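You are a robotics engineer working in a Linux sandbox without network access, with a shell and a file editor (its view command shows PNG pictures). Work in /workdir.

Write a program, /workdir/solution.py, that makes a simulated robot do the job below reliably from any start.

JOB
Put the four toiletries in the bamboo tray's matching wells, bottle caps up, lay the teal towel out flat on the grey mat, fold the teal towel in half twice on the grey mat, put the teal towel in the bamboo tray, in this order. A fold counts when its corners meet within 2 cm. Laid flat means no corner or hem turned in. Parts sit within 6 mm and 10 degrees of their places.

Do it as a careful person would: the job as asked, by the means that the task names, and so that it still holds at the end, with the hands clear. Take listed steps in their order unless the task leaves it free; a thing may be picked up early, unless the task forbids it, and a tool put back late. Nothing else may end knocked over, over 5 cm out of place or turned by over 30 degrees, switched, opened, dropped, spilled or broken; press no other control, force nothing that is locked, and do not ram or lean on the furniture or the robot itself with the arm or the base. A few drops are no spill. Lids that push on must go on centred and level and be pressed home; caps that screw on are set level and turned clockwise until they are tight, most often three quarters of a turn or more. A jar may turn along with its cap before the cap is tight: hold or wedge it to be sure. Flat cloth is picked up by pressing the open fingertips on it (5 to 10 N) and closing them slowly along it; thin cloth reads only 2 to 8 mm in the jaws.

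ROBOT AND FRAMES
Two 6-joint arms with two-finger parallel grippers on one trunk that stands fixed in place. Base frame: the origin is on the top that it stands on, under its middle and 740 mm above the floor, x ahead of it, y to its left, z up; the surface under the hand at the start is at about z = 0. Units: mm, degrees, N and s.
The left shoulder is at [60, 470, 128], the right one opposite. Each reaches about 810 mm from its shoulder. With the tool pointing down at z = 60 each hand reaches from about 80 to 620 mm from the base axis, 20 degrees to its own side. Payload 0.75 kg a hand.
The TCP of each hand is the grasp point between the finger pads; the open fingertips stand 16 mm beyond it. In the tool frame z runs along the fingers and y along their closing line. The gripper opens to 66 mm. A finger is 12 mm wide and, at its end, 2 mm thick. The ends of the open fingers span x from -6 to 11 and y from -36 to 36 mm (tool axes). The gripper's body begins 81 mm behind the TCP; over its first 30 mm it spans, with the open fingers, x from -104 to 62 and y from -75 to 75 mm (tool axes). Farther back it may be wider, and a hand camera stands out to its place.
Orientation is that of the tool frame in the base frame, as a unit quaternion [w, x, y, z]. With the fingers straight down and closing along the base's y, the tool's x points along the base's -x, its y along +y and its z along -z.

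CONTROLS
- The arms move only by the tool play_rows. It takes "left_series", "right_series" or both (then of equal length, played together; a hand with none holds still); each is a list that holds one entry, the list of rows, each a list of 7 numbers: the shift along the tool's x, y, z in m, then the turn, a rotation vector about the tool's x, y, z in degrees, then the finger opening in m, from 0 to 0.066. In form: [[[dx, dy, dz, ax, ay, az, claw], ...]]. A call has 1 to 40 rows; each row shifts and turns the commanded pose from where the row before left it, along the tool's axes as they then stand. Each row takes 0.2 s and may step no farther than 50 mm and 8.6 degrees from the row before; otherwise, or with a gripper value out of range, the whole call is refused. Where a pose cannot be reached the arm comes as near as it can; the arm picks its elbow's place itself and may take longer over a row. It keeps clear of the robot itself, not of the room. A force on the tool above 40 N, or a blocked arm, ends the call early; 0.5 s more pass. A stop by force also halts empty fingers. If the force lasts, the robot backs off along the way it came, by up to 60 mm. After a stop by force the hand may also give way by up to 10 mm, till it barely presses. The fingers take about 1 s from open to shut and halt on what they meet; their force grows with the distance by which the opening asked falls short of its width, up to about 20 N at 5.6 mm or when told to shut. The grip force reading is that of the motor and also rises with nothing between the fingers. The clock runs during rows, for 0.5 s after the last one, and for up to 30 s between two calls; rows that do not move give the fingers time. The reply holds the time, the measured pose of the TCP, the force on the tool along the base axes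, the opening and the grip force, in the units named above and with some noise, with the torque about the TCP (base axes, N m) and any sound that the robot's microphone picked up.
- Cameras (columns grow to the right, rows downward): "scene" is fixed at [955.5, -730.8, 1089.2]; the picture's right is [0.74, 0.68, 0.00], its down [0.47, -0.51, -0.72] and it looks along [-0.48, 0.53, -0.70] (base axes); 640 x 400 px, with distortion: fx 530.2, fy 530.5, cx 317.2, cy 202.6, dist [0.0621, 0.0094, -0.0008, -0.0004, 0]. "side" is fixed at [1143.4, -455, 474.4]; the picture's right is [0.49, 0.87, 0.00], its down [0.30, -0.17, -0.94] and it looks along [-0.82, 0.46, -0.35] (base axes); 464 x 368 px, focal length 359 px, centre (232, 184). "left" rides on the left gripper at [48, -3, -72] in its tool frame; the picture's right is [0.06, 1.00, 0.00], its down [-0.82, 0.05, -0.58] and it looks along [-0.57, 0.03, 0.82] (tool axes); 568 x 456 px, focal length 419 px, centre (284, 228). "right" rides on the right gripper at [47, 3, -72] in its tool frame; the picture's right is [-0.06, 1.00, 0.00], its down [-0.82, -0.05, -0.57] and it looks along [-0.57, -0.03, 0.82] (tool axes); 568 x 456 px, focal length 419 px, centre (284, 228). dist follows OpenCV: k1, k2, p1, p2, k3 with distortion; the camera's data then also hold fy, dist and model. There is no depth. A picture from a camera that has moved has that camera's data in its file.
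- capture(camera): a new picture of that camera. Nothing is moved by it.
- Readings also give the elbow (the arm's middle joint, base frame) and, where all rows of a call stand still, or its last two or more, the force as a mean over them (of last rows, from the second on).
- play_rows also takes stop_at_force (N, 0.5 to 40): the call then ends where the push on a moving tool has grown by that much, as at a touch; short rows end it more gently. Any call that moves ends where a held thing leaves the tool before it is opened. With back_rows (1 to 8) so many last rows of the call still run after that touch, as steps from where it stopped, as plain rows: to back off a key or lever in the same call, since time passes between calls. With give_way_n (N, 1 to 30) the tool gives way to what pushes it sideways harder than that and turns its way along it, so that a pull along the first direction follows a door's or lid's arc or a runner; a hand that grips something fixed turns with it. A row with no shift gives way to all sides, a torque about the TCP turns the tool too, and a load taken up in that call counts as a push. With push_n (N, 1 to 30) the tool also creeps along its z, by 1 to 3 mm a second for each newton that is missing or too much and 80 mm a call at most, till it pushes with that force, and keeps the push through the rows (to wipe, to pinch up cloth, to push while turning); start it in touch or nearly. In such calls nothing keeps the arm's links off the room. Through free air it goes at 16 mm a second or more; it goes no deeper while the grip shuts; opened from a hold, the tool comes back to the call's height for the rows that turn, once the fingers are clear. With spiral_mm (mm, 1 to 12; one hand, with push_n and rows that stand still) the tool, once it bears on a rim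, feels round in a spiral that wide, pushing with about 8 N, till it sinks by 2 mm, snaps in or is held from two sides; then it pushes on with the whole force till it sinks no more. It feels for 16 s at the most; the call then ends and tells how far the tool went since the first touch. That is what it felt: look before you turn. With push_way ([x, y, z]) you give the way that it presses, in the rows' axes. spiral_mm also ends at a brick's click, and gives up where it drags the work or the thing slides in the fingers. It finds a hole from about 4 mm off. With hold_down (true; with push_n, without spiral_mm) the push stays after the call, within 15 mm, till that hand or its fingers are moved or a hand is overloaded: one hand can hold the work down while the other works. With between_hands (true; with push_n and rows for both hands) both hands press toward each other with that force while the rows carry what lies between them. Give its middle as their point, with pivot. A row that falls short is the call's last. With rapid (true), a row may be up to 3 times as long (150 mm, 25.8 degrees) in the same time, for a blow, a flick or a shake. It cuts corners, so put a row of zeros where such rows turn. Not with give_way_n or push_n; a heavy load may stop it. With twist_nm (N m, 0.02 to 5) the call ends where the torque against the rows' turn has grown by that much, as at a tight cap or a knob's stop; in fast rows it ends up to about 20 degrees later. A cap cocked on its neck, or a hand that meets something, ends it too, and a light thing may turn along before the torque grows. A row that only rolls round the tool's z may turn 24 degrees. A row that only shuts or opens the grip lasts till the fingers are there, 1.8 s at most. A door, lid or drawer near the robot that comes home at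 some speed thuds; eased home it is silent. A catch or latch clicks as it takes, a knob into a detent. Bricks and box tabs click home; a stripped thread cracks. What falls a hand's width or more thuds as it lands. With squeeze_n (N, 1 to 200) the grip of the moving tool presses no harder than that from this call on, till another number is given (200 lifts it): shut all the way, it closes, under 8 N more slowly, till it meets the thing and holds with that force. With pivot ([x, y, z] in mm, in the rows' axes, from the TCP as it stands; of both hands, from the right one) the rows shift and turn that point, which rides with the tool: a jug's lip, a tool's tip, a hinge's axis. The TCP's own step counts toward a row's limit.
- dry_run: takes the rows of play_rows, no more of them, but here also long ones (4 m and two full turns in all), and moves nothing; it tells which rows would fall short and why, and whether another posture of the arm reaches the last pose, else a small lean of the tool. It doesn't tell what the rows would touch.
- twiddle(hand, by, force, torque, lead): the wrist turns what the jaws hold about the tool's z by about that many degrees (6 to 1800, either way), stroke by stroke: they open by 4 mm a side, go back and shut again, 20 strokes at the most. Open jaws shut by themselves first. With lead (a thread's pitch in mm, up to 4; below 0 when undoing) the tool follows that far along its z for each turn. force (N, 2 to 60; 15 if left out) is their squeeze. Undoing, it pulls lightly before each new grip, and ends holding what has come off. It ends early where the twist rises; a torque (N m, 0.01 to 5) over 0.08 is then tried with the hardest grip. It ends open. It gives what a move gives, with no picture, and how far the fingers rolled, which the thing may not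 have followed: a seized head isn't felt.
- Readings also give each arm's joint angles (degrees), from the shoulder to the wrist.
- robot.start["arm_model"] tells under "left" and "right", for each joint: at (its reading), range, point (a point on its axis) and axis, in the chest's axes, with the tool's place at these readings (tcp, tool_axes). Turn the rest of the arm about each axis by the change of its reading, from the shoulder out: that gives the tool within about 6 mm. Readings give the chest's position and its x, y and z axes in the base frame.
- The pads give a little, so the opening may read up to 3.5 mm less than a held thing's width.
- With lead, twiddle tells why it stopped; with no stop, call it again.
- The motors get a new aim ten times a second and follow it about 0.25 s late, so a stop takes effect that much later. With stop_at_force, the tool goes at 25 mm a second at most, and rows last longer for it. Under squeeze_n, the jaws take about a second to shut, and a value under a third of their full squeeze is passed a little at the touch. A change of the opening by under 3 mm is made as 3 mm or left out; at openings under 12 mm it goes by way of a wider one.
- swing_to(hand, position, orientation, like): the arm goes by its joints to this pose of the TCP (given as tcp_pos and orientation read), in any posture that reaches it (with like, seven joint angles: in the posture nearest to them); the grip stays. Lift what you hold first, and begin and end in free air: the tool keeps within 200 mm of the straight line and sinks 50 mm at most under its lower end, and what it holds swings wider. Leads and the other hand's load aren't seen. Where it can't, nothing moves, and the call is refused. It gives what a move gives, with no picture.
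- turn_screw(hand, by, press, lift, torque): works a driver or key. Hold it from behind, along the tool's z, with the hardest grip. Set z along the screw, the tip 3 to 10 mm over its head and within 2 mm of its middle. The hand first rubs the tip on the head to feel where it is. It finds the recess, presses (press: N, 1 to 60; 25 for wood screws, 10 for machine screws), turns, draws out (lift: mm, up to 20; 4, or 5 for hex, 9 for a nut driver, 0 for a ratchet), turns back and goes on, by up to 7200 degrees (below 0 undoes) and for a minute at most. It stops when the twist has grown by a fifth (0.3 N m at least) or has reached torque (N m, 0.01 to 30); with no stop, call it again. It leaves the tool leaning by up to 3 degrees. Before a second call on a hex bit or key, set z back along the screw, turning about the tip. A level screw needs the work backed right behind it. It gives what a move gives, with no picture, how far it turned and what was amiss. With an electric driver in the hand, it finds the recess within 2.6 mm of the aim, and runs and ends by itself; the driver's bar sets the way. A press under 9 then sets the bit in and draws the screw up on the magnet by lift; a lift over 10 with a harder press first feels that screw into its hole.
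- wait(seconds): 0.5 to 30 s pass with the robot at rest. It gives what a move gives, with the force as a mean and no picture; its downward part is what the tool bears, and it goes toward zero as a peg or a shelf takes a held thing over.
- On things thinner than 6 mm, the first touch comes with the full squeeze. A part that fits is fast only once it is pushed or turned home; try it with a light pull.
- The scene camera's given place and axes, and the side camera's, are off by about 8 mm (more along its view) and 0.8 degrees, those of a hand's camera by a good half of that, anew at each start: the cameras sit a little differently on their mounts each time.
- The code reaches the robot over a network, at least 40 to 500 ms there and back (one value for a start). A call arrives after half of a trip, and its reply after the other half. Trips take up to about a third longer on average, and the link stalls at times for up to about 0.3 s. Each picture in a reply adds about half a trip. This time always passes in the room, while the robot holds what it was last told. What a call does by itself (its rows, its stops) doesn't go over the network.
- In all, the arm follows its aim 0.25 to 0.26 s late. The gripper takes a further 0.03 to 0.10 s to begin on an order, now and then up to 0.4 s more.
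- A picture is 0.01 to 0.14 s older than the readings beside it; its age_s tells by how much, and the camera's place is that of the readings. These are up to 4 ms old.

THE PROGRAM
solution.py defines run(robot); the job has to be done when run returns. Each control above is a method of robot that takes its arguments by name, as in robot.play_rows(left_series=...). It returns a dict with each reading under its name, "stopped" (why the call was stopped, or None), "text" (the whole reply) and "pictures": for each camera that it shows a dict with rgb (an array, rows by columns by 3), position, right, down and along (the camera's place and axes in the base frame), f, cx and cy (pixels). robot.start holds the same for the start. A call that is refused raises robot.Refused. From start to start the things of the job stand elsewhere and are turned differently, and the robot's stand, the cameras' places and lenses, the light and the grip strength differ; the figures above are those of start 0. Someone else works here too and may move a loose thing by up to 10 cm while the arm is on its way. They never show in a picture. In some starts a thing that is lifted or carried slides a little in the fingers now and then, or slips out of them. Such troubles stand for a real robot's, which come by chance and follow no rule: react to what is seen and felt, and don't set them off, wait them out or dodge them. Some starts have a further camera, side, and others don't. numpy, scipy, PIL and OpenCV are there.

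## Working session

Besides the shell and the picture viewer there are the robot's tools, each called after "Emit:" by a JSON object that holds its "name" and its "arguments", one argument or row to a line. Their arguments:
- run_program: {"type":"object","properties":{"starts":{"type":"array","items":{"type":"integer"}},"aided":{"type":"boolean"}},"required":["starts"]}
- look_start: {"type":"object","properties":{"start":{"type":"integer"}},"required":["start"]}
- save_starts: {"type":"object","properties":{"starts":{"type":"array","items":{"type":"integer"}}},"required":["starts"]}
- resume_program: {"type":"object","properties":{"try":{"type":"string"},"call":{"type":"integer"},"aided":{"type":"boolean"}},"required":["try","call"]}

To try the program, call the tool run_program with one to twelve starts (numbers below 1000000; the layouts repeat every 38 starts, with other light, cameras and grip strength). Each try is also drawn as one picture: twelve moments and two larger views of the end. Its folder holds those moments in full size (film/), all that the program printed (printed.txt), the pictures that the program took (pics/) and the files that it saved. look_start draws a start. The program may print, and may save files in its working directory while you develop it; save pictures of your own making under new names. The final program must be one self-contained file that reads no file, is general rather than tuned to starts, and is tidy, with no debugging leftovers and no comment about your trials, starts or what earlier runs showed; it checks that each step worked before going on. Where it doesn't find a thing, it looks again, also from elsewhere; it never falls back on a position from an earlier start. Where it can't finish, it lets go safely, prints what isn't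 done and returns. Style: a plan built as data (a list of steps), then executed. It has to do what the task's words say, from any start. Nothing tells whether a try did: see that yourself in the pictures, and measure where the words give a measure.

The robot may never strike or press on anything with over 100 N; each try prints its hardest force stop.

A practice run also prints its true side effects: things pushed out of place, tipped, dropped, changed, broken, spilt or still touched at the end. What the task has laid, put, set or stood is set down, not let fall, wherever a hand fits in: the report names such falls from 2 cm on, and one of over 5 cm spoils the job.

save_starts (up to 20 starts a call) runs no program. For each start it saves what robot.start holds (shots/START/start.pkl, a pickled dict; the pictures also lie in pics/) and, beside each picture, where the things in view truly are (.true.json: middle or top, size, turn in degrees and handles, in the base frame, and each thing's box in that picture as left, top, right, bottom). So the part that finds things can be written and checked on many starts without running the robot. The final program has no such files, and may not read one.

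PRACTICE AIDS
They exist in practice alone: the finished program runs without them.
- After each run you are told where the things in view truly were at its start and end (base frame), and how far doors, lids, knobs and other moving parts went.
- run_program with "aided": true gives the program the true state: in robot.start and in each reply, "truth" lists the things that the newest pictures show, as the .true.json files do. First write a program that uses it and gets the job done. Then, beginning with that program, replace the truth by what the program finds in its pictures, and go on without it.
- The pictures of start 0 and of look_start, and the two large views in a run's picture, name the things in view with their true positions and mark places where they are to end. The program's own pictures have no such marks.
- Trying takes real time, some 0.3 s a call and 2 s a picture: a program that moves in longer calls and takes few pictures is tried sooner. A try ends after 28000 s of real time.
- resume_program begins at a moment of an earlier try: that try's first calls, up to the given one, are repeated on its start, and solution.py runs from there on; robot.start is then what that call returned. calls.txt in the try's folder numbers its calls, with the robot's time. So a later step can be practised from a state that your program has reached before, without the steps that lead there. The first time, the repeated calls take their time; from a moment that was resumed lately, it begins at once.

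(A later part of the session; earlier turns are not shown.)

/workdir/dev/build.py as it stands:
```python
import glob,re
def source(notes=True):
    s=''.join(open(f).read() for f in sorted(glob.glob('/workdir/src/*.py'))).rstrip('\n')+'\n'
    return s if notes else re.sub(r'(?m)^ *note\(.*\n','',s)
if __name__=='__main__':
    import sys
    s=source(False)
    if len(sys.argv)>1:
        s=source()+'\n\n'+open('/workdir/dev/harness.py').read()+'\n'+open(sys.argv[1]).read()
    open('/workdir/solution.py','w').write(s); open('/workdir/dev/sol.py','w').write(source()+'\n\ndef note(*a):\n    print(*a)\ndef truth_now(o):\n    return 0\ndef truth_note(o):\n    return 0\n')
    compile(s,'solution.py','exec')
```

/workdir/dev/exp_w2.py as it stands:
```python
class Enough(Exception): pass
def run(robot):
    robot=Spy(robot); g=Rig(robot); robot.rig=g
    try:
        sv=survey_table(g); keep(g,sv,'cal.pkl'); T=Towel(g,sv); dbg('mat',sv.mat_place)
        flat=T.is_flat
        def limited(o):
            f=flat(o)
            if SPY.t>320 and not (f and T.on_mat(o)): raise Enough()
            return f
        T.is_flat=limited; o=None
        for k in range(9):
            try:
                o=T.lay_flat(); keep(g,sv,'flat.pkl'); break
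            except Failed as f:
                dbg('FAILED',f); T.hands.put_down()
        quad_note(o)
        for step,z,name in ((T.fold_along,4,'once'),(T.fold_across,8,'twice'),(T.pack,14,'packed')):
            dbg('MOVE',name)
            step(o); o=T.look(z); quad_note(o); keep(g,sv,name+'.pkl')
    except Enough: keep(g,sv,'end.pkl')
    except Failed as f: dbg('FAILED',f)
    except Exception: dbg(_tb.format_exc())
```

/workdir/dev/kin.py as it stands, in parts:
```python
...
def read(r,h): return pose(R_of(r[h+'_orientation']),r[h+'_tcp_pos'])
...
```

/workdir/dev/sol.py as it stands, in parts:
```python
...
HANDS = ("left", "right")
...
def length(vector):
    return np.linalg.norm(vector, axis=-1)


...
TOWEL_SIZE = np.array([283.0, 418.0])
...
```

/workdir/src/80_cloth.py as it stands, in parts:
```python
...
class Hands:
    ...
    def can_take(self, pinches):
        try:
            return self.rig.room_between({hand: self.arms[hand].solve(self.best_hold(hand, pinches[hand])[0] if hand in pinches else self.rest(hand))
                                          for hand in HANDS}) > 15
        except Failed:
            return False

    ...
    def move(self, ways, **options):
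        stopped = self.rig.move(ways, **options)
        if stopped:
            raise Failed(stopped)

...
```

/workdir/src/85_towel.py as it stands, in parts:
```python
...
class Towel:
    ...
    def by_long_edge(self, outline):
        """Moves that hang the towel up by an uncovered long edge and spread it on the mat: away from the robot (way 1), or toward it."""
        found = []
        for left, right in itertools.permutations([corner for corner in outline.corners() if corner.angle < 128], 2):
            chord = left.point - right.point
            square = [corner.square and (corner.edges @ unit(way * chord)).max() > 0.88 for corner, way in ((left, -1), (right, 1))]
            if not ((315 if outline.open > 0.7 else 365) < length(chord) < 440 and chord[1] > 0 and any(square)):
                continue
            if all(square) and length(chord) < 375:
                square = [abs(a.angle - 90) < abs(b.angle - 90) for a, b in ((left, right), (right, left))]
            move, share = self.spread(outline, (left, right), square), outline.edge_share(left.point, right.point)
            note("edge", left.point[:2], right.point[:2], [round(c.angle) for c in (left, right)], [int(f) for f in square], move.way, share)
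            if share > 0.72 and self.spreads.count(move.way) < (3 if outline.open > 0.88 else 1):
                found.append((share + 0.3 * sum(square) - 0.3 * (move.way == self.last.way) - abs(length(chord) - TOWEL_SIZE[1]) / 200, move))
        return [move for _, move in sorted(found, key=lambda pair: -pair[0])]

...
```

```bash
cd /workdir && cat src/10_head.py src/20_arm.py
```

```text
"""Packs a bamboo tray: four toiletries go into their wells, then a towel is laid flat, folded twice and put in.

Lengths are in mm. Angles given as plain numbers are in degrees; joint vectors are in radians.
Poses are 4 x 4 matrices in the base frame unless their name says otherwise.
"""
import itertools
from dataclasses import dataclass
from functools import cached_property

import cv2
import numpy as np
from scipy import ndimage
from scipy.optimize import least_squares, minimize
from scipy.spatial import KDTree
from scipy.spatial.distance import cdist
from scipy.spatial.transform import Rotation

HANDS = ("left", "right")
UP = np.array([0.0, 0.0, 1.0])


class Failed(Exception):
    """A step could not be done."""


# ---------------------------------------------------------------- geometry

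def spin(axis, angle):
    """Rotation by an angle in radians about axis 0, 1 or 2."""
    c, s = np.cos(angle), np.sin(angle)
    i, j = (axis + 1) % 3, (axis + 2) % 3
    matrix = np.eye(3)
    matrix[i, i], matrix[i, j], matrix[j, i], matrix[j, j] = c, -s, s, c
    return matrix


def turn(degrees):
    """Rotation matrix of a rotation vector."""
    return cv2.Rodrigues(np.radians(np.asarray(degrees, float)))[0]


def turn_of(matrix):
    """Rotation vector of a rotation matrix."""
    return np.degrees(Rotation.from_matrix(matrix).as_rotvec())


def pose(rotation, position):
    matrix = np.eye(4)
    matrix[:3, :3], matrix[:3, 3] = rotation, position
    return matrix


def inverse(frame):
    return pose(frame[:3, :3].T, -frame[:3, :3].T @ frame[:3, 3])


def nudge(six):
    """Pose of a shift and a rotation vector."""
    return pose(turn(six[3:6]), six[:3])


def flat_pose(x, y, yaw):
    return pose(spin(2, np.radians(yaw)), [x, y, 0.0])


def shifted(frame, by):
    return pose(frame[:3, :3], frame[:3, 3] + by)


def carry(frame, points):
    """Points given in a frame, in that frame's parent."""
    return np.asarray(points, float) @ frame[:3, :3].T + frame[:3, 3]


def blend(a, b, share):
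    return pose(a[:3, :3] @ turn(share * turn_of(a[:3, :3].T @ b[:3, :3])), a[:3, 3] + share * (b[:3, 3] - a[:3, 3]))


def length(vector):
    return np.linalg.norm(vector, axis=-1)


def unit(vector):
    return vector / np.maximum(length(vector), 1e-9)[..., None]


def heading(vector):
    return np.degrees(np.arctan2(vector[1], vector[0]))


def along(degrees):
    """Level unit vector with this heading."""
    return np.array([np.cos(np.radians(degrees)), np.sin(np.radians(degrees)), 0.0])


def wrapped(degrees, period=360.0):
    return (degrees + period / 2) % period - period / 2


def at_height(point, z):
    return np.array([point[0], point[1], z], float)


def pointing(yaw=0.0, lean=0.0, toward=None):
    """Tool rotation: fingers down and turned by yaw, then leant so that they point toward a heading."""
    axis = along((yaw if toward is None else toward) - 90.0)
    return turn(lean * axis) @ spin(2, np.radians(yaw)) @ np.diag([-1.0, 1.0, -1.0])


# ---------------------------------------------------------------- arms

UPPER_ARM = np.array([59.55, 0.0, 300.0])
FOREARM = 300.0
WRIST_TO_TCP = 199.75
FINGER_TIP = 16.0
OPEN = 66.0
JOINT_RANGE = np.radians([[-120, 120], [-30, 68], [6, 170], [-120, 120], [8, 124], [-171, 171]])
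ROW_TIME = 0.2
STIFFNESS = np.array([300.0, 300.0, 280.0, 70.0, 70.0, 70.0])  # N m per radian
PALM = [[x, y, -96] for x in (-86, -42, 0, 44) for y in (-57, -19, 19, 57)] + [[52, 0, -75]]
TIP = pose(np.eye(3), [4.0, 0.0, FINGER_TIP])  # the middle between the fingertips, in the tool frame


class Arm:
    """Kinematics of one arm, with the errors of its readings and the lag of its soft joints."""

    def __init__(self, hand, start):
        self.hand = hand
        self.sense = -1.0 if hand == "left" else 1.0
        self.shoulder = np.add(start["arm_model"][hand]["point"][1], start["chest position"]).round()
        self.errors = np.zeros(18)  # joint zeros, then shift and turn of the camera's mount and of the arm's foot
        self.take(start)
        self.command, self.push, self.led = self.joints.copy(), 0.0, np.zeros(6)
        self.opening = min(self.gap, OPEN)
        self.given_mount = inverse(self.read_pose) @ given_camera_pose(start["pictures"][hand])

    def take(self, reply):
        w, x, y, z = reply[self.hand + "_orientation"]
        self.read_pose = pose(Rotation.from_quat([x, y, z, w]).as_matrix(), reply[self.hand + "_tcp_pos"])
        self.gap, self.bearing = reply[self.hand + "_finger_gap"], reply[self.hand + "_wrist_force"][2]
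        coarse = np.radians(np.delete(reply[self.hand + "_joint angles"], 2))
        slopes = np.column_stack([self.links(coarse + 1e-4 * axis)[2][:3, 3] - self.links(coarse)[2][:3, 3] for axis in np.eye(6)]) / 1e-4
        miss = self.read_pose[:3, 3] - self.links(coarse)[2][:3, 3]
        self.joints = coarse + slopes.T @ np.linalg.solve(slopes @ slopes.T + 200 ** 2 * np.eye(3), miss)  # the angles are read rounded

    def links(self, joints):
        """Elbow, wrist and tool pose as the motors would read them."""
        upper = spin(2, self.sense * joints[0]) @ spin(1, joints[1])
        fore = upper @ spin(1, joints[2])
        tool = fore @ spin(2, self.sense * joints[3]) @ spin(1, joints[4]) @ spin(2, self.sense * joints[5])
        elbow = self.shoulder + upper @ UPPER_ARM
        wrist = elbow + fore[:, 2] * FOREARM
        return elbow, wrist, pose(tool, wrist + tool[:, 2] * WRIST_TO_TCP)

    def read_inverse(self, tool):
        """Joints, elbow up, at which the motors read this pose; None if it is too far."""
        wrist = tool[:3, 3] - tool[:3, 2] * WRIST_TO_TCP - self.shoulder
        upper, span = length(UPPER_ARM), length(wrist)
        cosine = (span ** 2 - upper ** 2 - FOREARM ** 2) / (2 * upper * FOREARM)
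        if abs(cosine) > 1:
            return None
        bend, crank, swivel = np.arccos(cosine), np.arctan2(UPPER_ARM[0], UPPER_ARM[2]), np.arctan2(wrist[1], wrist[0])
        raised = np.arccos(wrist[2] / span) - np.arctan2(FOREARM * np.sin(bend), upper + FOREARM * cosine)
        rest = (spin(2, swivel) @ spin(1, raised + bend)).T @ tool[:3, :3]
        return np.array([self.sense * swivel, raised - crank, bend + crank, self.sense * np.arctan2(rest[1, 2], rest[0, 2]),
                         np.arccos(np.clip(rest[2, 2], -1, 1)), self.sense * np.arctan2(rest[2, 1], -rest[2, 0])])

    def foot(self, errors):
        pivot = pose(np.eye(3), at_height(self.shoulder, 0))
        return pivot @ nudge(errors[12:]) @ inverse(pivot)

    def true_pose(self, joints, errors=None):
        errors = self.errors if errors is None else errors
        return self.foot(errors) @ self.links(joints + np.radians(errors[:6]))[2]

    def mount(self, errors=None):
        """The camera's pose in the tool frame."""
        return self.given_mount @ nudge((self.errors if errors is None else errors)[6:12])

    @property
    def pose(self):
        return self.true_pose(self.joints)

    @property
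    def tip(self):
        return self.pose @ TIP

    def solve(self, tool):
        """Readings at which the tool truly has this pose; None if the arm cannot take it."""
        joints = self.read_inverse(inverse(self.foot(self.errors)) @ tool)
        if joints is None:
            return None
        joints = joints - np.radians(self.errors[:6])
        inside = np.all(joints > JOINT_RANGE[:, 0]) and np.all(joints < JOINT_RANGE[:, 1])
        return joints if inside and joints[2] > np.radians(22) else None

    def leant(self, position, rotation, most=90, spare=2):
        """The tool pose with the fingertips at a position and this rotation, leant to or from the shoulder as little as the arm needs."""
        axis = along(heading(np.subtract(position, self.shoulder)) - 90.0)
        for lean in sorted(range(-most, most + 1, 2), key=abs):
            tools = [pose(turn((lean + more) * axis) @ rotation, position) @ inverse(TIP) for more in (0, -spare, spare)]
            if all(joints is not None and abs(joints[3]) < np.radians(95) for joints in map(self.solve, tools)):
                return tools[0]
        raise Failed(f"the {self.hand} hand cannot reach {np.round(position)}")

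    def raised(self, tool, height):
        """A tool pose with its fingertips brought to a height."""
        return self.leant(at_height((tool @ TIP)[:3, 3], height), tool[:3, :3])

    def track(self, poses):
        """Readings along a way through poses: the fingertips go straight where they can, the tool turns as the joints do."""
        track = [self.joints]
        for tool in poses:
            first, last = track[-1], self.solve(tool)
            if last is None:
                raise Failed(f"the {self.hand} hand cannot reach {tool[:3, 3].round()}")
            shares = np.linspace(0, 1, 13)[1:]
            curved = [first + share * (last - first) for share in shares]
            start, end = (self.true_pose(first) @ TIP)[:3, 3], (tool @ TIP)[:3, 3]
            straight = [self.solve(pose(self.true_pose(joints)[:3, :3], start + share * (end - start)) @ inverse(TIP))
                        for share, joints in zip(shares, curved)]
            track += straight if all(joints is not None and np.abs(joints - other).max() < 0.6
                                     for joints, other in zip(straight, curved)) else curved
        return np.array(track)

    def balls(self, joints):
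        """Middles and radii of balls that fill the forearm and the hand."""
        elbow, wrist, tool = self.links(joints)
        spine = np.r_[np.linspace(elbow, wrist, 8), carry(tool, [[0, 0, -155], [0, 0, -110], [0, 0, -45], [0, 0, -10]])]
        return np.r_[spine, carry(tool, PALM)], np.r_[np.full(len(spine), 48.0), np.full(len(PALM), 24.0)]

    def softness(self, joints):
        """How far weight pulls each joint from its command, and how far friction lets it lag."""
        out = length((self.links(joints)[1] - self.shoulder)[:2])
        return np.radians([[0, 0.00235 * out, 0.47, 0, 0, 0], [0.14, 0.2 + 0.0014 * out, 0.48, 0.15, 0.28, 0.17]])

    def flex(self, joints, push):
        """How far beyond its reading each joint has to be commanded for the fingertips to push down with a force."""
        def height(values):
            return carry(self.links(values)[2], TIP[:3, 3])[2]
        return np.array([height(joints) - height(joints + 1e-4 * axis) for axis in np.eye(6)]) * 10 * push / STIFFNESS

    def commands(self, path, push=0.0):
        """Joint commands that lead the soft joints, against weight and friction, along a path of readings."""
        sag, friction = self.softness(self.joints)
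        lead = self.command - self.joints + sag - self.flex(self.joints, self.push)
        extra = np.zeros(6)  # how much more than expected a joint lags in the way that it was last led
        if self.push:
            lead = np.clip(lead, -friction, friction)
        else:
            surplus = lead - np.where(self.led, self.led * friction, np.clip(lead, -friction, friction))
            extra = np.clip(surplus / 2, -0.004, 0.004) * np.abs(self.led)
            self.command, lead = self.command - surplus + extra, lead - surplus + extra
        last, result = self.joints, []
        for index, joints in enumerate(path):
            sag, friction = self.softness(joints)
            low, high = -friction + extra * (self.led < 0), friction + extra * (self.led > 0)
            lead = np.clip(lead + 12 * (joints - last), low, high)
            result.append(joints - sag + lead + (self.flex(joints, push) if push and index >= len(path) - 2 else 0))
            last = joints
        self.push, self.led = push, (1.0 * (lead > high - 1e-4) - (lead < low + 1e-4)) * (push == 0)
        return result

    def stopped(self):
        """After a stop, the command is the measured pose."""
        self.command, self.led = self.joints.copy(), np.zeros(6)

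    def rows(self, commands, openings):
        poses = [self.links(joints)[2] for joints in [self.command] + commands]
        steps = [inverse(a) @ b for a, b in zip(poses, poses[1:])]
        return [[float(v) for v in (*step[:3, 3] / 1000, *turn_of(step[:3, :3]), opening / 1000)]
                for step, opening in zip(steps, openings)]


class Rig:
    """Moves the two arms in true coordinates and takes pictures."""

    def __init__(self, robot):
        self.robot = robot
        self.arms = {hand: Arm(hand, robot.start) for hand in HANDS}
        self.scene_error = np.zeros(6)

    def take(self, reply):
        for arm in self.arms.values():
            arm.take(reply)
        return reply

    def move(self, ways, speed=200.0, openings=None, rest=0, push=0.0, **options):
        """Takes each hand through its poses (as many for each), in step; returns why it stopped, or None."""
        tracks = {hand: self.arms[hand].track(way if isinstance(way, list) else [way]) for hand, way in ways.items()}
        self.keep_apart(tracks)
        tools = [[self.arms[hand].links(joints)[2] for joints in track] for hand, track in tracks.items()]
        times = np.max([[max(length(b[:3, 3] - a[:3, 3]) / speed, length(turn_of(a[:3, :3].T @ b[:3, :3])) / 34, 1e-6)
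                         for a, b in zip(series, series[1:])] for series in tools], axis=0)
        times = np.r_[0, np.cumsum(times)]
        count = int(np.ceil(times[-1] / ROW_TIME + 1.2))
        pace = np.minimum(1, np.minimum(np.arange(count) + 1.0, count - np.arange(count) - 0.4) / 2)
        marks = np.r_[np.cumsum(pace) / pace.sum(), np.ones(rest)] * times[-1]
        paths = {hand: np.column_stack([np.interp(marks, times, column) for column in track.T]) for hand, track in tracks.items()}
        return self.play({hand: self.arms[hand].commands(path, push) for hand, path in paths.items()}, openings, **options)

    def room_between(self, joints):
        """The least distance between the two arms at these readings; an arm without any stands where it is."""
        (left, left_radii), (right, right_radii) = (arm.balls(joints.get(hand, arm.joints)) for hand, arm in self.arms.items())
        return (cdist(left, right) - left_radii[:, None] - right_radii).min()

    def keep_apart(self, tracks):
        rooms = [self.room_between(dict(zip(tracks, joints))) for joints in list(zip(*tracks.values()))[::3]]
        if min(rooms) < min(rooms[0] - 1, 5):
            raise Failed("the arms would meet")

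    def press(self, hands, push):
        """Bears down with a force on what the fingertips touch."""
        self.play({hand: self.arms[hand].commands([self.arms[hand].joints] * 2, push) for hand in hands})

    def play(self, commands, openings=None, **options):
        while True:
            long = [index for hand, series in commands.items() for index, row in enumerate(self.arms[hand].rows(series, np.zeros(len(series))))
                    if length(row[:3]) > 0.049 or length(row[3:6]) > 8.4]
            if not long:
                break
            commands = {hand: series[:long[0]] + [(([self.arms[hand].command] + series)[long[0]] + series[long[0]]) / 2] + series[long[0]:]
                        for hand, series in commands.items()}
        rows = {}
        for hand, series in commands.items():
            arm = self.arms[hand]
            final = (openings or {}).get(hand, arm.opening)
            rows[hand] = arm.rows(series, np.linspace(arm.opening, final, len(series) + 1)[1:])
            arm.opening = final
        count = len(next(iter(rows.values())))
        for part in np.array_split(np.arange(count), int(np.ceil(count / 40))):
            series = {hand + "_series": [[rows[hand][i] for i in part]] for hand in rows}
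            reply = self.take(self.robot.play_rows(**series, **options))
            stopped = reply["stopped"] or next((f"{name}: {reply[name]}" for name in reply if "out of reach" in name), None)
            for hand in rows:
                self.arms[hand].command = commands[hand][part[-1]]
                if stopped:
                    self.arms[hand].stopped()
            if stopped:
                return stopped
        return None

    def grip(self, openings, seconds=0.2, **options):
        """Works the fingers while the arms stand still."""
        count = max(1, round(seconds / ROW_TIME))
        return self.play({hand: [self.arms[hand].command] * count for hand in openings}, openings, **options)

    def look(self, camera):
        return View(self, camera, self.robot.capture(camera=camera)["pictures"][camera])
```

```bash
cd /workdir && cat dev/chk_moves.py dev/brief.py dev/looks.py dev/shots.py; tail -60 src/60_toiletries.py
```

```text
import sys; sys.path.insert(0,'/workdir/dev')
from looks import *
def towel_for(run,vs):
    d=pickle.load(open(run+'/cal.pkl','rb')); sv=Survey.__new__(Survey); sv.mat_place=d['mat']; sv.tray_place=d['tray']
    return Towel(vs[0].rig,sv)
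if __name__=='__main__':
  for run in sys.argv[1:]:
    for i,vs,o,t in looks(run)[1:]:
        if o is None or t is None: continue
        T=towel_for(run,vs); t0=time.time()
        for m in itertools.chain(T.by_long_edge(o),T.by_diagonal(o),T.by_corner(o)):
            ok=T.hands.can_take(m.pinches)
            print(run[5:],i,m.name,[p.point[:2].round() for p in m.pinches.values()],ok,round(time.time()-t0,1))
            if ok: break
import sys,re
for run in sys.argv[1:]:
    out=[]
    for l in open(run+'/dbg.txt'):
        t=re.sub(r'^\[\d+ \d+s\] ','',l.strip())
        if t.startswith('look'): out.append('|'+t.split()[2] if len(t.split())>2 else '|')
        elif t.startswith('MOVE'): out.append(t[5:].replace(' ',''))
        elif t.startswith('gaps'): out.append('('+t[5:]+')')
        elif t.startswith('FAILED'): out.append('!'+t[7:50])
        elif t.startswith('END_YAW'): out.append(t[:12])
        elif t.startswith('KEPT') and 'cal' not in t: out.append(t)
        elif t.startswith('STOP') and 'held thing' not in t: out.append(t[:70])
        elif 'Error' in t: out.append(t)
    print(run[9:],' '.join(out))
import sys; sys.path.insert(0,'/workdir/dev')
from chk_towel import *
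def looks(run,first=22):
    out=[]
    for G in groups(run,first):
        if len(G)<2 or not any(v[1].camera=='scene' for v in G): continue
        vs=sorted([v[1] for v in G],key=lambda v:v.camera!='scene'); t=[towel_of(v[2]) for v in G if towel_of(v[2])]; t=t[0] if t else None
        try: o=Outline(vs)
        except Failed: o=None
        out.append((G[0][0],vs,o,t))
    return out
if __name__=='__main__':
    sel=sys.argv[1]; ims=[]; cols=int(sys.argv[2])
    for run in sys.argv[3:]:
        L=eval(f'looks(run)[{sel}]')
        ims+=[top(vs,o,t,f"{run[9:]} {i} {t and t['lies_open']}",lo=np.array([130,-570]),hi=np.array([630,270]),step=2.5) for i,vs,o,t in L]
    save('/workdir/view/a.png',mont(ims,cols,1.0))
import sys; sys.path.insert(0,'/workdir/dev')
from off import *
# usage: shots.py COLS run:call[,call..] ...
ims=[]
for a in sys.argv[2:]:
    run,cs=a.split(':'); L=readlog('/workdir/runs/'+run)
    for c in cs.split(','):
        n,kw,d=L[int(c)-0]
        for k in range(0,4):
            if L[int(c)+k][0]=='capture': n,kw,d=L[int(c)+k]; break
        im=np.asarray(d['pictures'][kw['camera']]['rgb']); im=np.clip(im*1.3,0,255).astype(np.uint8)
        im=cv2.copyMakeBorder(im,0,456-im.shape[0],0,640-im.shape[1],0)
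        ims.append(label(np.ascontiguousarray(im),f'{run[4:]} {c} {kw["camera"]}'))
save('/workdir/view/b.png',mont(ims,int(sys.argv[1]),1.0))
                note("tray", carry(tray, transfer.well) - carry(self.survey.tray, transfer.well), agreeing)
            seat = shifted(tray @ transfer.goal, [*offset, 0]) @ inverse(held)
            self.move(shifted(seat, UP * (TRAY_RIM + height - transfer.thing.kind.floor)), speed=25)
        note("lined", (self.arm.pose @ held)[:3, 3] - (seat @ held)[:3, 3] - UP * (TRAY_RIM + height - transfer.thing.kind.floor))
        return held, seat

    def set_in(self, transfer, held):
        """Lowers the held thing into its well, feeling whether it enters, and checks that it stands there."""
        arm, thing, kind = self.arm, transfer.thing, transfer.thing.kind
        self.carry_to(transfer, held, TRAY_RIM + 20)
        for offset in [(0, 0), (0, 0), (1.5, 0.7), (-1.5, -0.7)]:
            held, seat = self.line_up(transfer, held, offset)
            lowest = max(0.5, TRAY_RIM + 1.5 - (seat @ TIP)[2, 3])
            entered = shifted(seat, UP * max(lowest, TRAY_RIM - 8 - kind.floor))
            self.rig.move({"left": entered}, speed=20, rest=1)
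            foot = (entered @ held)[:3, 3]
            held = self.measure_hold(thing, held, self.rig.look("left"))
            short = (arm.pose @ held)[:3, 3] - foot
            note("entered", short)
            if short[2] < 3.5 and length(short[:2]) < 3.5:
                break
            self.move(shifted(seat, UP * (TRAY_RIM + 18 - kind.floor)), speed=40)
        else:
            spare = Transfer(thing, inverse(held), transfer.opening, 0)
            thing.pose = arm.pose @ held
            for option in sorted(self.with_goals(spare, self.spare_goals(thing, np.eye(3))), key=lambda option: option.cost)[:1]:
                self.set_aside(option, held)
            raise Failed(f"the {kind.name} does not go into its well")
        self.rig.move({"left": shifted(seat, UP * lowest)}, speed=30, rest=1)
        thing.pose = self.survey.tray @ transfer.goal
        self.let_go()
        view = self.rig.look("left")
        self.follow_tray([view], 30)
        self.things.remove(thing)
        seen, score = self.seated(kind, transfer.well, [view])
        self.things.append(seen)
        note("seated", seen.pose[:3, 3] - thing.pose[:3, 3], turn_of(seen.pose[:3, :3]), score)
        if score < GOOD_MATCH or self.well_of(seen) is None:
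            raise Failed(f"the {kind.name} is not seen in its well")

    def put_all_in(self):
        troubles = []
        while len(troubles) < 8:
            try:
                if self.stale:
                    self.find()
                    note("found", *[f"{thing.kind.name} {thing.middle.round()} {thing.pose[2, 2]:.1f} {self.well_of(thing) is not None}" for thing in self.things])
                if not self.loose():
                    return
                transfer = self.choose()
                if transfer.well is None:
                    troubles.append(Failed(f"the {transfer.thing.kind.name} cannot be brought to its well"))
                (self.set_aside if transfer.well is None else self.set_in)(transfer, self.pick(transfer))
            except Failed as failure:
                note("FAILED", failure)
                troubles.append(failure)
                self.stale = True
                if self.arm.opening < OPEN:
                    self.let_go()
        raise troubles[-1]
```

```bash
cd /workdir && python3 - <<'E'
import re
p='src/80_cloth.py'; s=open(p).read()
s=s.replace("for hand in HANDS}) > 15","for hand in HANDS}) > 8"); open(p,'w').write(s)
p='src/85_towel.py'; s=open(p).read()
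s=s.replace("""                found.append((share + 0.3 * sum(square) - 0.3 * (move.way == self.last.way) - abs(length(chord) - TOWEL_SIZE[1]) / 200, move))""",
"""                odd = abs(length(chord) - TOWEL_SIZE[1]) / 200 + min(abs(corner.angle - 90) for corner in (left, right)) / 40
                found.append((share + 0.3 * sum(square) - 0.3 * (move.way == self.last.way) - odd, move))""")
open(p,'w').write(s)
E
python3 dev/build.py dev/exp_w2.py && timeout 500 python3 dev/chk_moves.py runs/028_start6 runs/028_start3 2>&1 | tail -30
```

```text
028_start6 50 draw [array([ 417., -205.])] True 0.3
028_start6 67 diagonal [array([220., -26.]), array([ 399., -396.])] True 0.3
edge [495.92 112.87] [ 332.57 -252.91] [70, 88] [0, 1] -1 0.7148834153381951
028_start6 86 diagonal [array([494.,  75.]), array([ 511., -332.])] True 0.3
edge [439.14 -53.79] [ 401.04 -454.61] [84, 44] [1, 0] 1 0.9095519822654472
edge [ 177.11 -120.83] [ 401.04 -454.61] [104, 44] [1, 0] -1 0.9519088362302
028_start6 103 spread 1 [26, 38] [array([421., -73.]), array([ 392., -418.])] True 0.2
edge [559.05 115.69] [ 571.39 -275.41] [92, 41] [1, 0] 1 0.9742904916066368
028_start6 127 spread 1 [27, 127] [array([545.,  93.]), array([ 539., -152.])] True 0.1
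edge [447.9  -70.72] [ 397.8  -453.31] [88, 51] [1, 0] 1 0.9748130304656489
028_start3 41 spread 1 [27, 38] [array([430., -90.]), array([ 389., -416.])] True 0.2
edge [518.   165.37] [ 518.95 -237.6 ] [94, 52] [1, 0] 1 0.973723744815683
028_start3 68 spread 1 [26, 131] [array([503., 144.]), array([ 501., -108.])] True 0.1
edge [516.   175.86] [ 530.67 -221.54] [90, 62] [1, 0] 1 0.9741342096457346
028_start3 91 spread 1 [26, 129] [array([501., 155.]), array([503., -96.])] True 0.1
edge [521.26 174.33] [ 530.49 -223.06] [88, 65] [1, 0] 1 0.9756952924821097
028_start3 114 spread 1 [26, 128] [array([505., 154.]), array([505., -97.])] True 0.1
```

Emit:
{"name": "run_program", "arguments": {
  "starts": [2,3,6,9,10,11,13,14,15,17,24,28],
  "aided": true
}}

```text
start 2: the program ran to its end; ended at 339 s after 167 calls; force stops 0; side effects: none; picture: runs/029_start2/film.png
truly, at the start (base frame, mm): boxed soap middle [529.0, 256.0, 11.0], turned 83.0 degrees; toothpaste carton middle [549.0, 385.0, 38.0], turned 10.0 degrees; little shampoo bottle middle [357.0, 556.0, 39.0], turned 119.0 degrees; little shampoo bottle middle [540.0, 462.0, 39.0], turned 42.0 degrees; teal towel middle [422.0, -357.0, 21.0], its own corners [[448.0, -384.0, 3.0], [376.0, -462.0, 10.0], [349.0, -208.0, 3.0], [566.0, -333.0, 3.0]], 35% lying open; grey mat top [385.0, -30.0, 0.0], turned 90.0 degrees; bamboo tray top [338.0, 391.0, 6.0], turned 90.0 degrees; bamboo tray middle [338.0, 360.0, 12.0], turned 90.0 degrees
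truly, at the end (base frame, mm): boxed soap middle [529.0, 256.0, 11.0], turned 83.0 degrees; toothpaste carton middle [549.0, 385.0, 38.0], turned 10.0 degrees; little shampoo bottle middle [357.0, 556.0, 39.0], turned 119.0 degrees; little shampoo bottle middle [540.0, 462.0, 39.0], turned 42.0 degrees; teal towel middle [323.0, -211.0, 8.0], its own corners [[417.0, -448.0, 3.0], [351.0, -173.0, 18.0], [252.0, 22.0, 6.0], [359.0, -117.0, 3.0]], 53% lying open; grey mat top [385.0, -30.0, 0.0], turned 90.0 degrees; bamboo tray top [338.0, 391.0, 6.0], turned 90.0 degrees; bamboo tray middle [338.0, 360.0, 12.0], turned 90.0 degrees

start 3: the program ran to its end; ended at 348 s after 178 calls; force stops 0; side effects: none; picture: runs/029_start3/film.png
truly, at the start (base frame, mm): boxed soap middle [536.0, 225.0, 11.0], turned 174.0 degrees; toothpaste carton middle [516.0, 326.0, 38.0], turned -106.0 degrees; little shampoo bottle middle [484.0, 562.0, 39.0], turned -95.0 degrees; little shampoo bottle middle [523.0, 493.0, 39.0], turned -88.0 degrees; teal towel middle [416.0, -374.0, 20.0], its own corners [[431.0, -411.0, 2.0], [329.0, -455.0, 19.0], [398.0, -223.0, 3.0], [560.0, -387.0, 3.0]], 34% lying open; grey mat top [385.0, -30.0, 0.0], turned 90.0 degrees; bamboo tray top [338.0, 391.0, 6.0], turned 90.0 degrees; bamboo tray middle [338.0, 360.0, 12.0], turned 90.0 degrees
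truly, at the end (base frame, mm): boxed soap middle [536.0, 225.0, 11.0], turned 174.0 degrees; toothpaste carton middle [516.0, 326.0, 38.0], turned -106.0 degrees; little shampoo bottle middle [484.0, 562.0, 39.0], turned -95.0 degrees; little shampoo bottle middle [523.0, 493.0, 39.0], turned -88.0 degrees; teal towel middle [337.0, 388.0, 19.0], its own corners [[233.0, 333.0, 9.0], [232.0, 325.0, 15.0], [230.0, 330.0, 21.0], [239.0, 326.0, 31.0]], 26% lying open; grey mat top [385.0, -30.0, 0.0], turned 90.0 degrees; bamboo tray top [338.0, 391.0, 6.0], turned 90.0 degrees; bamboo tray middle [338.0, 360.0, 12.0], turned 90.0 degrees

start 6: the program ran to its end; ended at 328 s after 169 calls; force stops 0; side effects: none; picture: runs/029_start6/film.png
truly, at the start (base frame, mm): boxed soap middle [567.0, 199.0, 11.0], turned 173.0 degrees; toothpaste carton middle [596.0, 340.0, 38.0], turned -178.0 degrees; little shampoo bottle middle [415.0, 507.0, 39.0], turned 162.0 degrees; little shampoo bottle middle [596.0, 483.0, 39.0], turned -140.0 degrees; teal towel middle [431.0, -429.0, 20.0], its own corners [[432.0, -471.0, 3.0], [323.0, -478.0, 17.0], [480.0, -307.0, 3.0], [565.0, -487.0, 3.0]], 33% lying open; grey mat top [435.0, -80.0, 0.0], turned 90.0 degrees; bamboo tray top [388.0, 341.0, 6.0], turned 90.0 degrees; bamboo tray middle [388.0, 310.0, 12.0], turned 90.0 degrees
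truly, at the end (base frame, mm): boxed soap middle [567.0, 199.0, 11.0], turned 173.0 degrees; toothpaste carton middle [596.0, 340.0, 38.0], turned -178.0 degrees; little shampoo bottle middle [415.0, 507.0, 39.0], turned 162.0 degrees; little shampoo bottle middle [596.0, 483.0, 39.0], turned -140.0 degrees; teal towel middle [422.0, -84.0, 7.0], its own corners [[299.0, 124.0, 7.0], [583.0, 85.0, 5.0], [541.0, -211.0, 3.0], [346.0, -275.0, 3.0]], 76% lying open; grey mat top [435.0, -80.0, 0.0], turned 90.0 degrees; bamboo tray top [388.0, 341.0, 6.0], turned 90.0 degrees; bamboo tray middle [388.0, 310.0, 12.0], turned 90.0 degrees; tea service leaflet middle [-176.0, -40.0, 133.0], turned -90.0 degrees

start 9: the program ran to its end; ended at 426 s after 213 calls; force stops 0; side effects: none; picture: runs/029_start9/film.png
truly, at the start (base frame, mm): boxed soap middle [537.0, 223.0, 11.0], turned -68.0 degrees; toothpaste carton middle [520.0, 398.0, 38.0], turned 166.0 degrees; little shampoo bottle middle [433.0, 551.0, 39.0], turned -137.0 degrees; little shampoo bottle middle [557.0, 465.0, 39.0], turned -144.0 degrees; teal towel middle [429.0, -360.0, 22.0], its own corners [[443.0, -400.0, 3.0], [343.0, -438.0, 13.0], [443.0, -230.0, 3.0], [545.0, -376.0, 4.0]], 30% lying open; grey mat top [385.0, -30.0, 0.0], turned 90.0 degrees; bamboo tray top [338.0, 391.0, 6.0], turned 90.0 degrees; bamboo tray middle [338.0, 360.0, 12.0], turned 90.0 degrees
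truly, at the end (base frame, mm): boxed soap middle [537.0, 223.0, 11.0], turned -68.0 degrees; toothpaste carton middle [520.0, 398.0, 38.0], turned 166.0 degrees; little shampoo bottle middle [433.0, 551.0, 39.0], turned -137.0 degrees; little shampoo bottle middle [557.0, 465.0, 39.0], turned -144.0 degrees; teal towel middle [341.0, 397.0, 18.0], its own corners [[243.0, 324.0, 20.0], [247.0, 324.0, 26.0], [244.0, 337.0, 9.0], [241.0, 329.0, 15.0]], 27% lying open; grey mat top [385.0, -30.0, 0.0], turned 90.0 degrees; bamboo tray top [338.0, 391.0, 6.0], turned 90.0 degrees; bamboo tray middle [338.0, 360.0, 12.0], turned 90.0 degrees

start 10: the program ran to its end; ended at 416 s after 219 calls; force stops 0; side effects: none; picture: runs/029_start10/film.png
truly, at the start (base frame, mm): boxed soap middle [518.0, 402.0, 11.0], turned 2.0 degrees; toothpaste carton middle [553.0, 293.0, 38.0], turned 72.0 degrees; little shampoo bottle middle [466.0, 529.0, 39.0], turned -1.0 degrees; little shampoo bottle middle [528.0, 565.0, 39.0], turned -25.0 degrees; teal towel middle [429.0, -368.0, 22.0], its own corners [[458.0, -401.0, 3.0], [375.0, -468.0, 11.0], [402.0, -242.0, 3.0], [545.0, -331.0, 4.0]], 31% lying open; grey mat top [385.0, -30.0, 0.0], turned 90.0 degrees; bamboo tray top [338.0, 391.0, 6.0], turned 90.0 degrees; bamboo tray middle [338.0, 360.0, 12.0], turned 90.0 degrees
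truly, at the end (base frame, mm): boxed soap middle [518.0, 402.0, 11.0], turned 2.0 degrees; toothpaste carton middle [553.0, 293.0, 38.0], turned 72.0 degrees; little shampoo bottle middle [466.0, 529.0, 39.0], turned -1.0 degrees; little shampoo bottle middle [528.0, 565.0, 39.0], turned -25.0 degrees; teal towel middle [338.0, 395.0, 19.0], its own corners [[246.0, 335.0, 9.0], [235.0, 329.0, 12.0], [239.0, 323.0, 21.0], [242.0, 325.0, 31.0]], 26% lying open; grey mat top [385.0, -30.0, 0.0], turned 90.0 degrees; bamboo tray top [338.0, 391.0, 6.0], turned 90.0 degrees; bamboo tray middle [338.0, 360.0, 12.0], turned 90.0 degrees

start 11: the program ran to its end; ended at 451 s after 212 calls; force stops 0; side effects: none; picture: runs/029_start11/film.png
truly, at the start (base frame, mm): boxed soap middle [573.0, 194.0, 11.0], turned 26.0 degrees; toothpaste carton middle [540.0, 486.0, 38.0], turned 141.0 degrees; little shampoo bottle middle [556.0, 293.0, 39.0], turned -102.0 degrees; little shampoo bottle middle [620.0, 361.0, 39.0], turned 45.0 degrees; teal towel middle [402.0, -459.0, 22.0], its own corners [[429.0, -487.0, 3.0], [353.0, -562.0, 14.0], [361.0, -335.0, 3.0], [542.0, -417.0, 3.0]], 31% lying open; grey mat top [435.0, -80.0, 0.0], turned 90.0 degrees; bamboo tray top [388.0, 341.0, 6.0], turned 90.0 degrees; bamboo tray middle [388.0, 310.0, 12.0], turned 90.0 degrees
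truly, at the end (base frame, mm): boxed soap middle [573.0, 194.0, 11.0], turned 26.0 degrees; toothpaste carton middle [540.0, 486.0, 38.0], turned 141.0 degrees; little shampoo bottle middle [556.0, 293.0, 39.0], turned -102.0 degrees; little shampoo bottle middle [620.0, 361.0, 39.0], turned 45.0 degrees; teal towel middle [384.0, 340.0, 18.0], its own corners [[285.0, 275.0, 9.0], [281.0, 273.0, 15.0], [280.0, 276.0, 22.0], [292.0, 272.0, 32.0]], 26% lying open; grey mat top [435.0, -80.0, 0.0], turned 90.0 degrees; bamboo tray top [388.0, 341.0, 6.0], turned 90.0 degrees; bamboo tray middle [388.0, 310.0, 12.0], turned 90.0 degrees

start 13: the program ran to its end; ended at 295 s after 148 calls; force stops 0; side effects: wg towel is still touched; picture: runs/029_start13/film.png
truly, at the start (base frame, mm): boxed soap middle [555.0, 222.0, 11.0], turned -180.0 degrees; toothpaste carton middle [534.0, 308.0, 38.0], turned -19.0 degrees; little shampoo bottle middle [551.0, 422.0, 39.0], turned -107.0 degrees; little shampoo bottle middle [561.0, 492.0, 39.0], turned 123.0 degrees; teal towel middle [414.0, -422.0, 20.0], its own corners [[439.0, -445.0, 2.0], [372.0, -528.0, 14.0], [358.0, -302.0, 3.0], [548.0, -373.0, 3.0]], 33% lying open; grey mat top [385.0, -30.0, 0.0], turned 90.0 degrees; bamboo tray top [338.0, 391.0, 6.0], turned 90.0 degrees; bamboo tray middle [338.0, 360.0, 12.0], turned 90.0 degrees
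truly, at the end (base frame, mm): boxed soap middle [555.0, 222.0, 11.0], turned -180.0 degrees; toothpaste carton middle [534.0, 308.0, 38.0], turned -19.0 degrees; little shampoo bottle middle [551.0, 422.0, 39.0], turned -107.0 degrees; little shampoo bottle middle [561.0, 492.0, 39.0], turned 123.0 degrees; teal towel middle [274.0, 9.0, 18.0], its own corners [[354.0, 179.0, 112.0], [161.0, 173.0, 3.0], [321.0, -44.0, 16.0], [266.0, -78.0, 24.0]], 54% lying open; grey mat top [385.0, -30.0, 0.0], turned 90.0 degrees; bamboo tray top [338.0, 391.0, 6.0], turned 90.0 degrees; bamboo tray middle [338.0, 360.0, 12.0], turned 90.0 degrees

start 14: the program ran to its end; ended at 347 s after 172 calls; force stops 0; side effects: none; picture: runs/029_start14/film.png
truly, at the start (base frame, mm): boxed soap middle [548.0, 263.0, 11.0], turned -179.0 degrees; toothpaste carton middle [512.0, 335.0, 38.0], turned -106.0 degrees; little shampoo bottle middle [569.0, 342.0, 39.0], turned -5.0 degrees; little shampoo bottle middle [540.0, 421.0, 39.0], turned -162.0 degrees; teal towel middle [420.0, -324.0, 20.0], its own corners [[441.0, -356.0, 2.0], [377.0, -429.0, 8.0], [354.0, -182.0, 3.0], [546.0, -299.0, 3.0]], 33% lying open; grey mat top [385.0, -30.0, 0.0], turned 90.0 degrees; bamboo tray top [338.0, 391.0, 6.0], turned 90.0 degrees; bamboo tray middle [338.0, 360.0, 12.0], turned 90.0 degrees
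truly, at the end (base frame, mm): boxed soap middle [548.0, 263.0, 11.0], turned -179.0 degrees; toothpaste carton middle [512.0, 335.0, 38.0], turned -106.0 degrees; little shampoo bottle middle [569.0, 342.0, 39.0], turned -5.0 degrees; little shampoo bottle middle [540.0, 421.0, 39.0], turned -162.0 degrees; teal towel middle [336.0, 391.0, 18.0], its own corners [[244.0, 325.0, 31.0], [232.0, 320.0, 19.0], [240.0, 324.0, 15.0], [239.0, 321.0, 9.0]], 25% lying open; grey mat top [385.0, -30.0, 0.0], turned 90.0 degrees; bamboo tray top [338.0, 391.0, 6.0], turned 90.0 degrees; bamboo tray middle [338.0, 360.0, 12.0], turned 90.0 degrees

start 15: the program ran to its end; ended at 353 s after 189 calls; force stops 0; side effects: none; picture: runs/029_start15/film.png
truly, at the start (base frame, mm): boxed soap middle [558.0, 245.0, 11.0], turned 129.0 degrees; toothpaste carton middle [535.0, 377.0, 38.0], turned -65.0 degrees; little shampoo bottle middle [541.0, 574.0, 39.0], turned -134.0 degrees; little shampoo bottle middle [551.0, 453.0, 39.0], turned -52.0 degrees; teal towel middle [368.0, -375.0, 20.0], its own corners [[407.0, -400.0, 3.0], [326.0, -482.0, 14.0], [319.0, -255.0, 3.0], [500.0, -320.0, 3.0]], 32% lying open; grey mat top [385.0, -30.0, 0.0], turned 90.0 degrees; bamboo tray top [338.0, 391.0, 6.0], turned 90.0 degrees; bamboo tray middle [338.0, 360.0, 12.0], turned 90.0 degrees
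truly, at the end (base frame, mm): boxed soap middle [558.0, 245.0, 11.0], turned 129.0 degrees; toothpaste carton middle [535.0, 377.0, 38.0], turned -65.0 degrees; little shampoo bottle middle [541.0, 574.0, 39.0], turned -134.0 degrees; little shampoo bottle middle [551.0, 453.0, 39.0], turned -52.0 degrees; teal towel middle [348.0, -19.0, 9.0], its own corners [[227.0, 167.0, 7.0], [512.0, 159.0, 6.0], [442.0, -176.0, 4.0], [244.0, -223.0, 5.0]], 72% lying open; grey mat top [385.0, -30.0, 0.0], turned 90.0 degrees; bamboo tray top [338.0, 391.0, 6.0], turned 90.0 degrees; bamboo tray middle [338.0, 360.0, 12.0], turned 90.0 degrees

start 17: the program ran to its end; ended at 212 s after 142 calls; force stops 0; side effects: wg towel is still touched; picture: runs/029_start17/film.png
truly, at the start (base frame, mm): boxed soap middle [573.0, 166.0, 11.0], turned 67.0 degrees; toothpaste carton middle [598.0, 327.0, 38.0], turned -10.0 degrees; little shampoo bottle middle [593.0, 430.0, 39.0], turned -84.0 degrees; little shampoo bottle middle [615.0, 261.0, 39.0], turned -2.0 degrees; teal towel middle [383.0, -447.0, 20.0], its own corners [[409.0, -480.0, 3.0], [339.0, -554.0, 7.0], [323.0, -324.0, 3.0], [531.0, -405.0, 3.0]], 36% lying open; grey mat top [435.0, -80.0, 0.0], turned 90.0 degrees; bamboo tray top [388.0, 341.0, 6.0], turned 90.0 degrees; bamboo tray middle [388.0, 310.0, 12.0], turned 90.0 degrees
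truly, at the end (base frame, mm): boxed soap middle [573.0, 166.0, 11.0], turned 67.0 degrees; toothpaste carton middle [598.0, 327.0, 38.0], turned -10.0 degrees; little shampoo bottle middle [593.0, 430.0, 39.0], turned -84.0 degrees; little shampoo bottle middle [615.0, 261.0, 39.0], turned -2.0 degrees; teal towel middle [199.0, 387.0, 84.0], its own corners [[134.0, 359.0, 65.0], [127.0, 444.0, 249.0], [196.0, 370.0, 3.0], [208.0, 181.0, 21.0]], 23% lying open; grey mat top [435.0, -80.0, 0.0], turned 90.0 degrees; bamboo tray top [388.0, 341.0, 6.0], turned 90.0 degrees; bamboo tray middle [388.0, 310.0, 12.0], turned 90.0 degrees; tea service leaflet middle [-176.0, -40.0, 133.0], turned -90.0 degrees

start 24: the program ran to its end; ended at 324 s after 182 calls; force stops 0; side effects: none; picture: runs/029_start24/film.png
truly, at the start (base frame, mm): boxed soap middle [587.0, 204.0, 11.0], turned 164.0 degrees; toothpaste carton middle [429.0, 537.0, 38.0], turned 144.0 degrees; little shampoo bottle middle [560.0, 432.0, 39.0], turned -12.0 degrees; little shampoo bottle middle [576.0, 332.0, 39.0], turned -89.0 degrees; teal towel middle [399.0, -403.0, 20.0], its own corners [[427.0, -431.0, 3.0], [360.0, -513.0, 16.0], [344.0, -287.0, 3.0], [534.0, -332.0, 5.0]], 33% lying open; grey mat top [435.0, -80.0, 0.0], turned 90.0 degrees; bamboo tray top [388.0, 341.0, 6.0], turned 90.0 degrees; bamboo tray middle [388.0, 310.0, 12.0], turned 90.0 degrees
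truly, at the end (base frame, mm): boxed soap middle [587.0, 204.0, 11.0], turned 164.0 degrees; toothpaste carton middle [429.0, 537.0, 38.0], turned 144.0 degrees; little shampoo bottle middle [560.0, 432.0, 39.0], turned -12.0 degrees; little shampoo bottle middle [576.0, 332.0, 39.0], turned -89.0 degrees; teal towel middle [389.0, 348.0, 20.0], its own corners [[306.0, 300.0, 9.0], [319.0, 268.0, 9.0], [292.0, 273.0, 11.0], [291.0, 281.0, 22.0]], 25% lying open; grey mat top [435.0, -80.0, 0.0], turned 90.0 degrees; bamboo tray top [388.0, 341.0, 6.0], turned 90.0 degrees; bamboo tray middle [388.0, 310.0, 12.0], turned 90.0 degrees

start 28: the program ran to its end; ended at 271 s after 152 calls; force stops 0; side effects: none; picture: runs/029_start28/film.png
truly, at the start (base frame, mm): boxed soap middle [530.0, 334.0, 11.0], turned -65.0 degrees; toothpaste carton middle [530.0, 628.0, 38.0], turned -156.0 degrees; little shampoo bottle middle [512.0, 517.0, 39.0], turned -173.0 degrees; little shampoo bottle middle [534.0, 440.0, 39.0], turned 144.0 degrees; teal towel middle [340.0, -344.0, 20.0], its own corners [[363.0, -382.0, 3.0], [259.0, -434.0, 17.0], [321.0, -210.0, 4.0], [477.0, -330.0, 3.0]], 33% lying open; grey mat top [385.0, 20.0, 0.0], turned 90.0 degrees; bamboo tray top [338.0, 441.0, 6.0], turned 90.0 degrees; bamboo tray middle [338.0, 410.0, 12.0], turned 90.0 degrees
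truly, at the end (base frame, mm): boxed soap middle [530.0, 334.0, 11.0], turned -65.0 degrees; toothpaste carton middle [530.0, 628.0, 38.0], turned -156.0 degrees; little shampoo bottle middle [512.0, 517.0, 39.0], turned -173.0 degrees; little shampoo bottle middle [534.0, 440.0, 39.0], turned 144.0 degrees; teal towel middle [334.0, 439.0, 18.0], its own corners [[235.0, 373.0, 9.0], [231.0, 370.0, 15.0], [232.0, 376.0, 22.0], [241.0, 372.0, 34.0]], 26% lying open; grey mat top [385.0, 20.0, 0.0], turned 90.0 degrees; bamboo tray top [338.0, 441.0, 6.0], turned 90.0 degrees; bamboo tray middle [338.0, 410.0, 12.0], turned 90.0 degrees
```

```bash
cd /workdir && python3 dev/brief.py $(for s in 2 3 6 9 10 11 13 14 15 17 24 28; do echo runs/029_start$s; done)
```

```text
start2 |0.35 draw !stopped in row 3 (right hand): the held thi |0.38 draw (4.3) |0.48 diagonal !stopped in row 3 (left hand): the held thin |0.46 diagonal (2.9 4.2) |0.59 draw (4.1) |0.59 diagonal (4.2 4.5) |0.56 draw (4.5) |0.4 draw (4.8) |0.53
start3 |0.34 draw (4.2) |0.5 diagonal (3.8 4.2) |0.6 spread-1[27,38] (3.8 3.8) |0.96 spread-1[27,27] (3.8 4.2) |1.0 once (3.8 3.8) |0.51 twice (6.1) |0.49 |0.26 packed (13.4) |0.26
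start6 |0.33 draw (13.0) !the fingers hold more than one layer |0.35 draw (3.9) |0.48 diagonal !stopped in row 3 (right hand): the held thi |0.47 diagonal (4.4 4.4) |0.58 spread-1[27,38] (3.9 6.5) |0.8 spread-1[26,101] !stopped in row 3 (right hand): the held thi |0.83 spread-1[27,98] (5.5 3.6) |0.75 spread1[131,27] (3.9 6.0) !the arms would meet |0.76
start9 |0.3 draw (10.2) !the fingers hold more than one layer |0.31 draw (4.2) |0.56 draw (4.5) |0.52 diagonal (4.5 4.5) |0.57 spread-1[26,38] (3.8 7.0) |0.88 spread1[27,27] (4.2 4.2) |1.0 once (4.5 4.2) |0.5 twice (9.9) |0.49 |0.26 packed (9.6) |0.27
start10 |0.31 draw (9.9) !the fingers hold more than one layer |0.33 draw (4.3) |0.46 draw (4.3) |0.56 draw (4.6) |0.48 diagonal (4.1 7.5) |0.53 spread-1[27,38] (7.5 7.0) |0.79 spread1[26,27] (4.1 3.8) |0.99 once (4.1 4.1) |0.51 twice (6.1) |0.5 |0.27 packed (9.3) |0.26
start11 |0.31 draw (4.1) |0.5 diagonal (3.3 4.4) |0.59 spread-1[27,38] (4.1 7.0) |0.94 spread-1[27,27] (4.4 4.1) |0.94 spread1[27,27] (3.7 4.1) |0.95 spread-1[27,26] (4.1 4.1) |1.0 once (4.1 4.1) |0.51 twice (7.4) |0.48 |0.27 packed (12.2) |0.26
start13 |0.33 draw (8.8) !the fingers hold more than one layer |0.36 draw (4.1) |0.49 spread-1[38,27] (7.7 4.2) |0.57 spread-1[26,38] (3.4 6.3) |0.6 spread1[27,38] (4.1 6.1) |0.7 spread1[27,132] (4.2 3.6) !stopped in row 13 (right hand): the held th !the arms would meet
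start14 |0.33 draw (4.8) |0.53 draw (3.8) |0.52 spread1[26,38] (3.8 3.8) |0.88 spread-1[26,26] (5.1 3.8) |0.99 once (4.2 3.8) |0.5 twice (6.1) |0.49 |0.26 packed (11.5) |0.25
start15 |0.32 draw (4.1) |0.5 spread-1[38,27] (5.0 4.9) |0.6 spread1[26,38] (4.1 6.8) |0.66 spread1[26,38] (5.8 4.9) |0.72 diagonal !stopped in row 3 (left hand): the held thin |0.73 spread1[26,131] !the arms would meet |0.73 spread1[27,131] !the arms would meet |0.73 diagonal (4.9 6.1) |0.44 spread-1[26,38] (3.2 6.7) |0.72
start17 |0.36 draw (4.2) |0.5 spread-1[26,38] (3.4 4.4) |0.62 diagonal (4.7 6.0) |0.24 draw (0.0) !the right hand has no hold on the towel |0.23 !the towel is out of reach |0.23 !the towel is out of reach |0.23 !the towel is out of reach |0.23 !the towel is out of reach |0.23 !the towel is out of reach |0.23 !the towel is out of reach |0.23 !the towel is out of reach |0.23 !the towel is out of reach AttributeError: 'NoneType' object has no attribute 'quad'
start24 |0.33 draw (4.4) |0.61 diagonal (4.1 3.7) |0.54 spread-1[27,38] (3.7 5.1) |0.82 spread1[26,52] (4.1 4.1) |0.99 once (3.7 4.1) |0.51 twice (7.8) |0.48 |0.26 packed (8.8) |0.25
start28 |0.33 draw (4.2) |0.48 diagonal (4.2 3.9) |0.56 spread-1[27,27] (3.9 5.0) |0.99 once (3.9 4.2) |0.51 twice (6.4) |0.48 |0.26 packed (11.5) |0.26
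```

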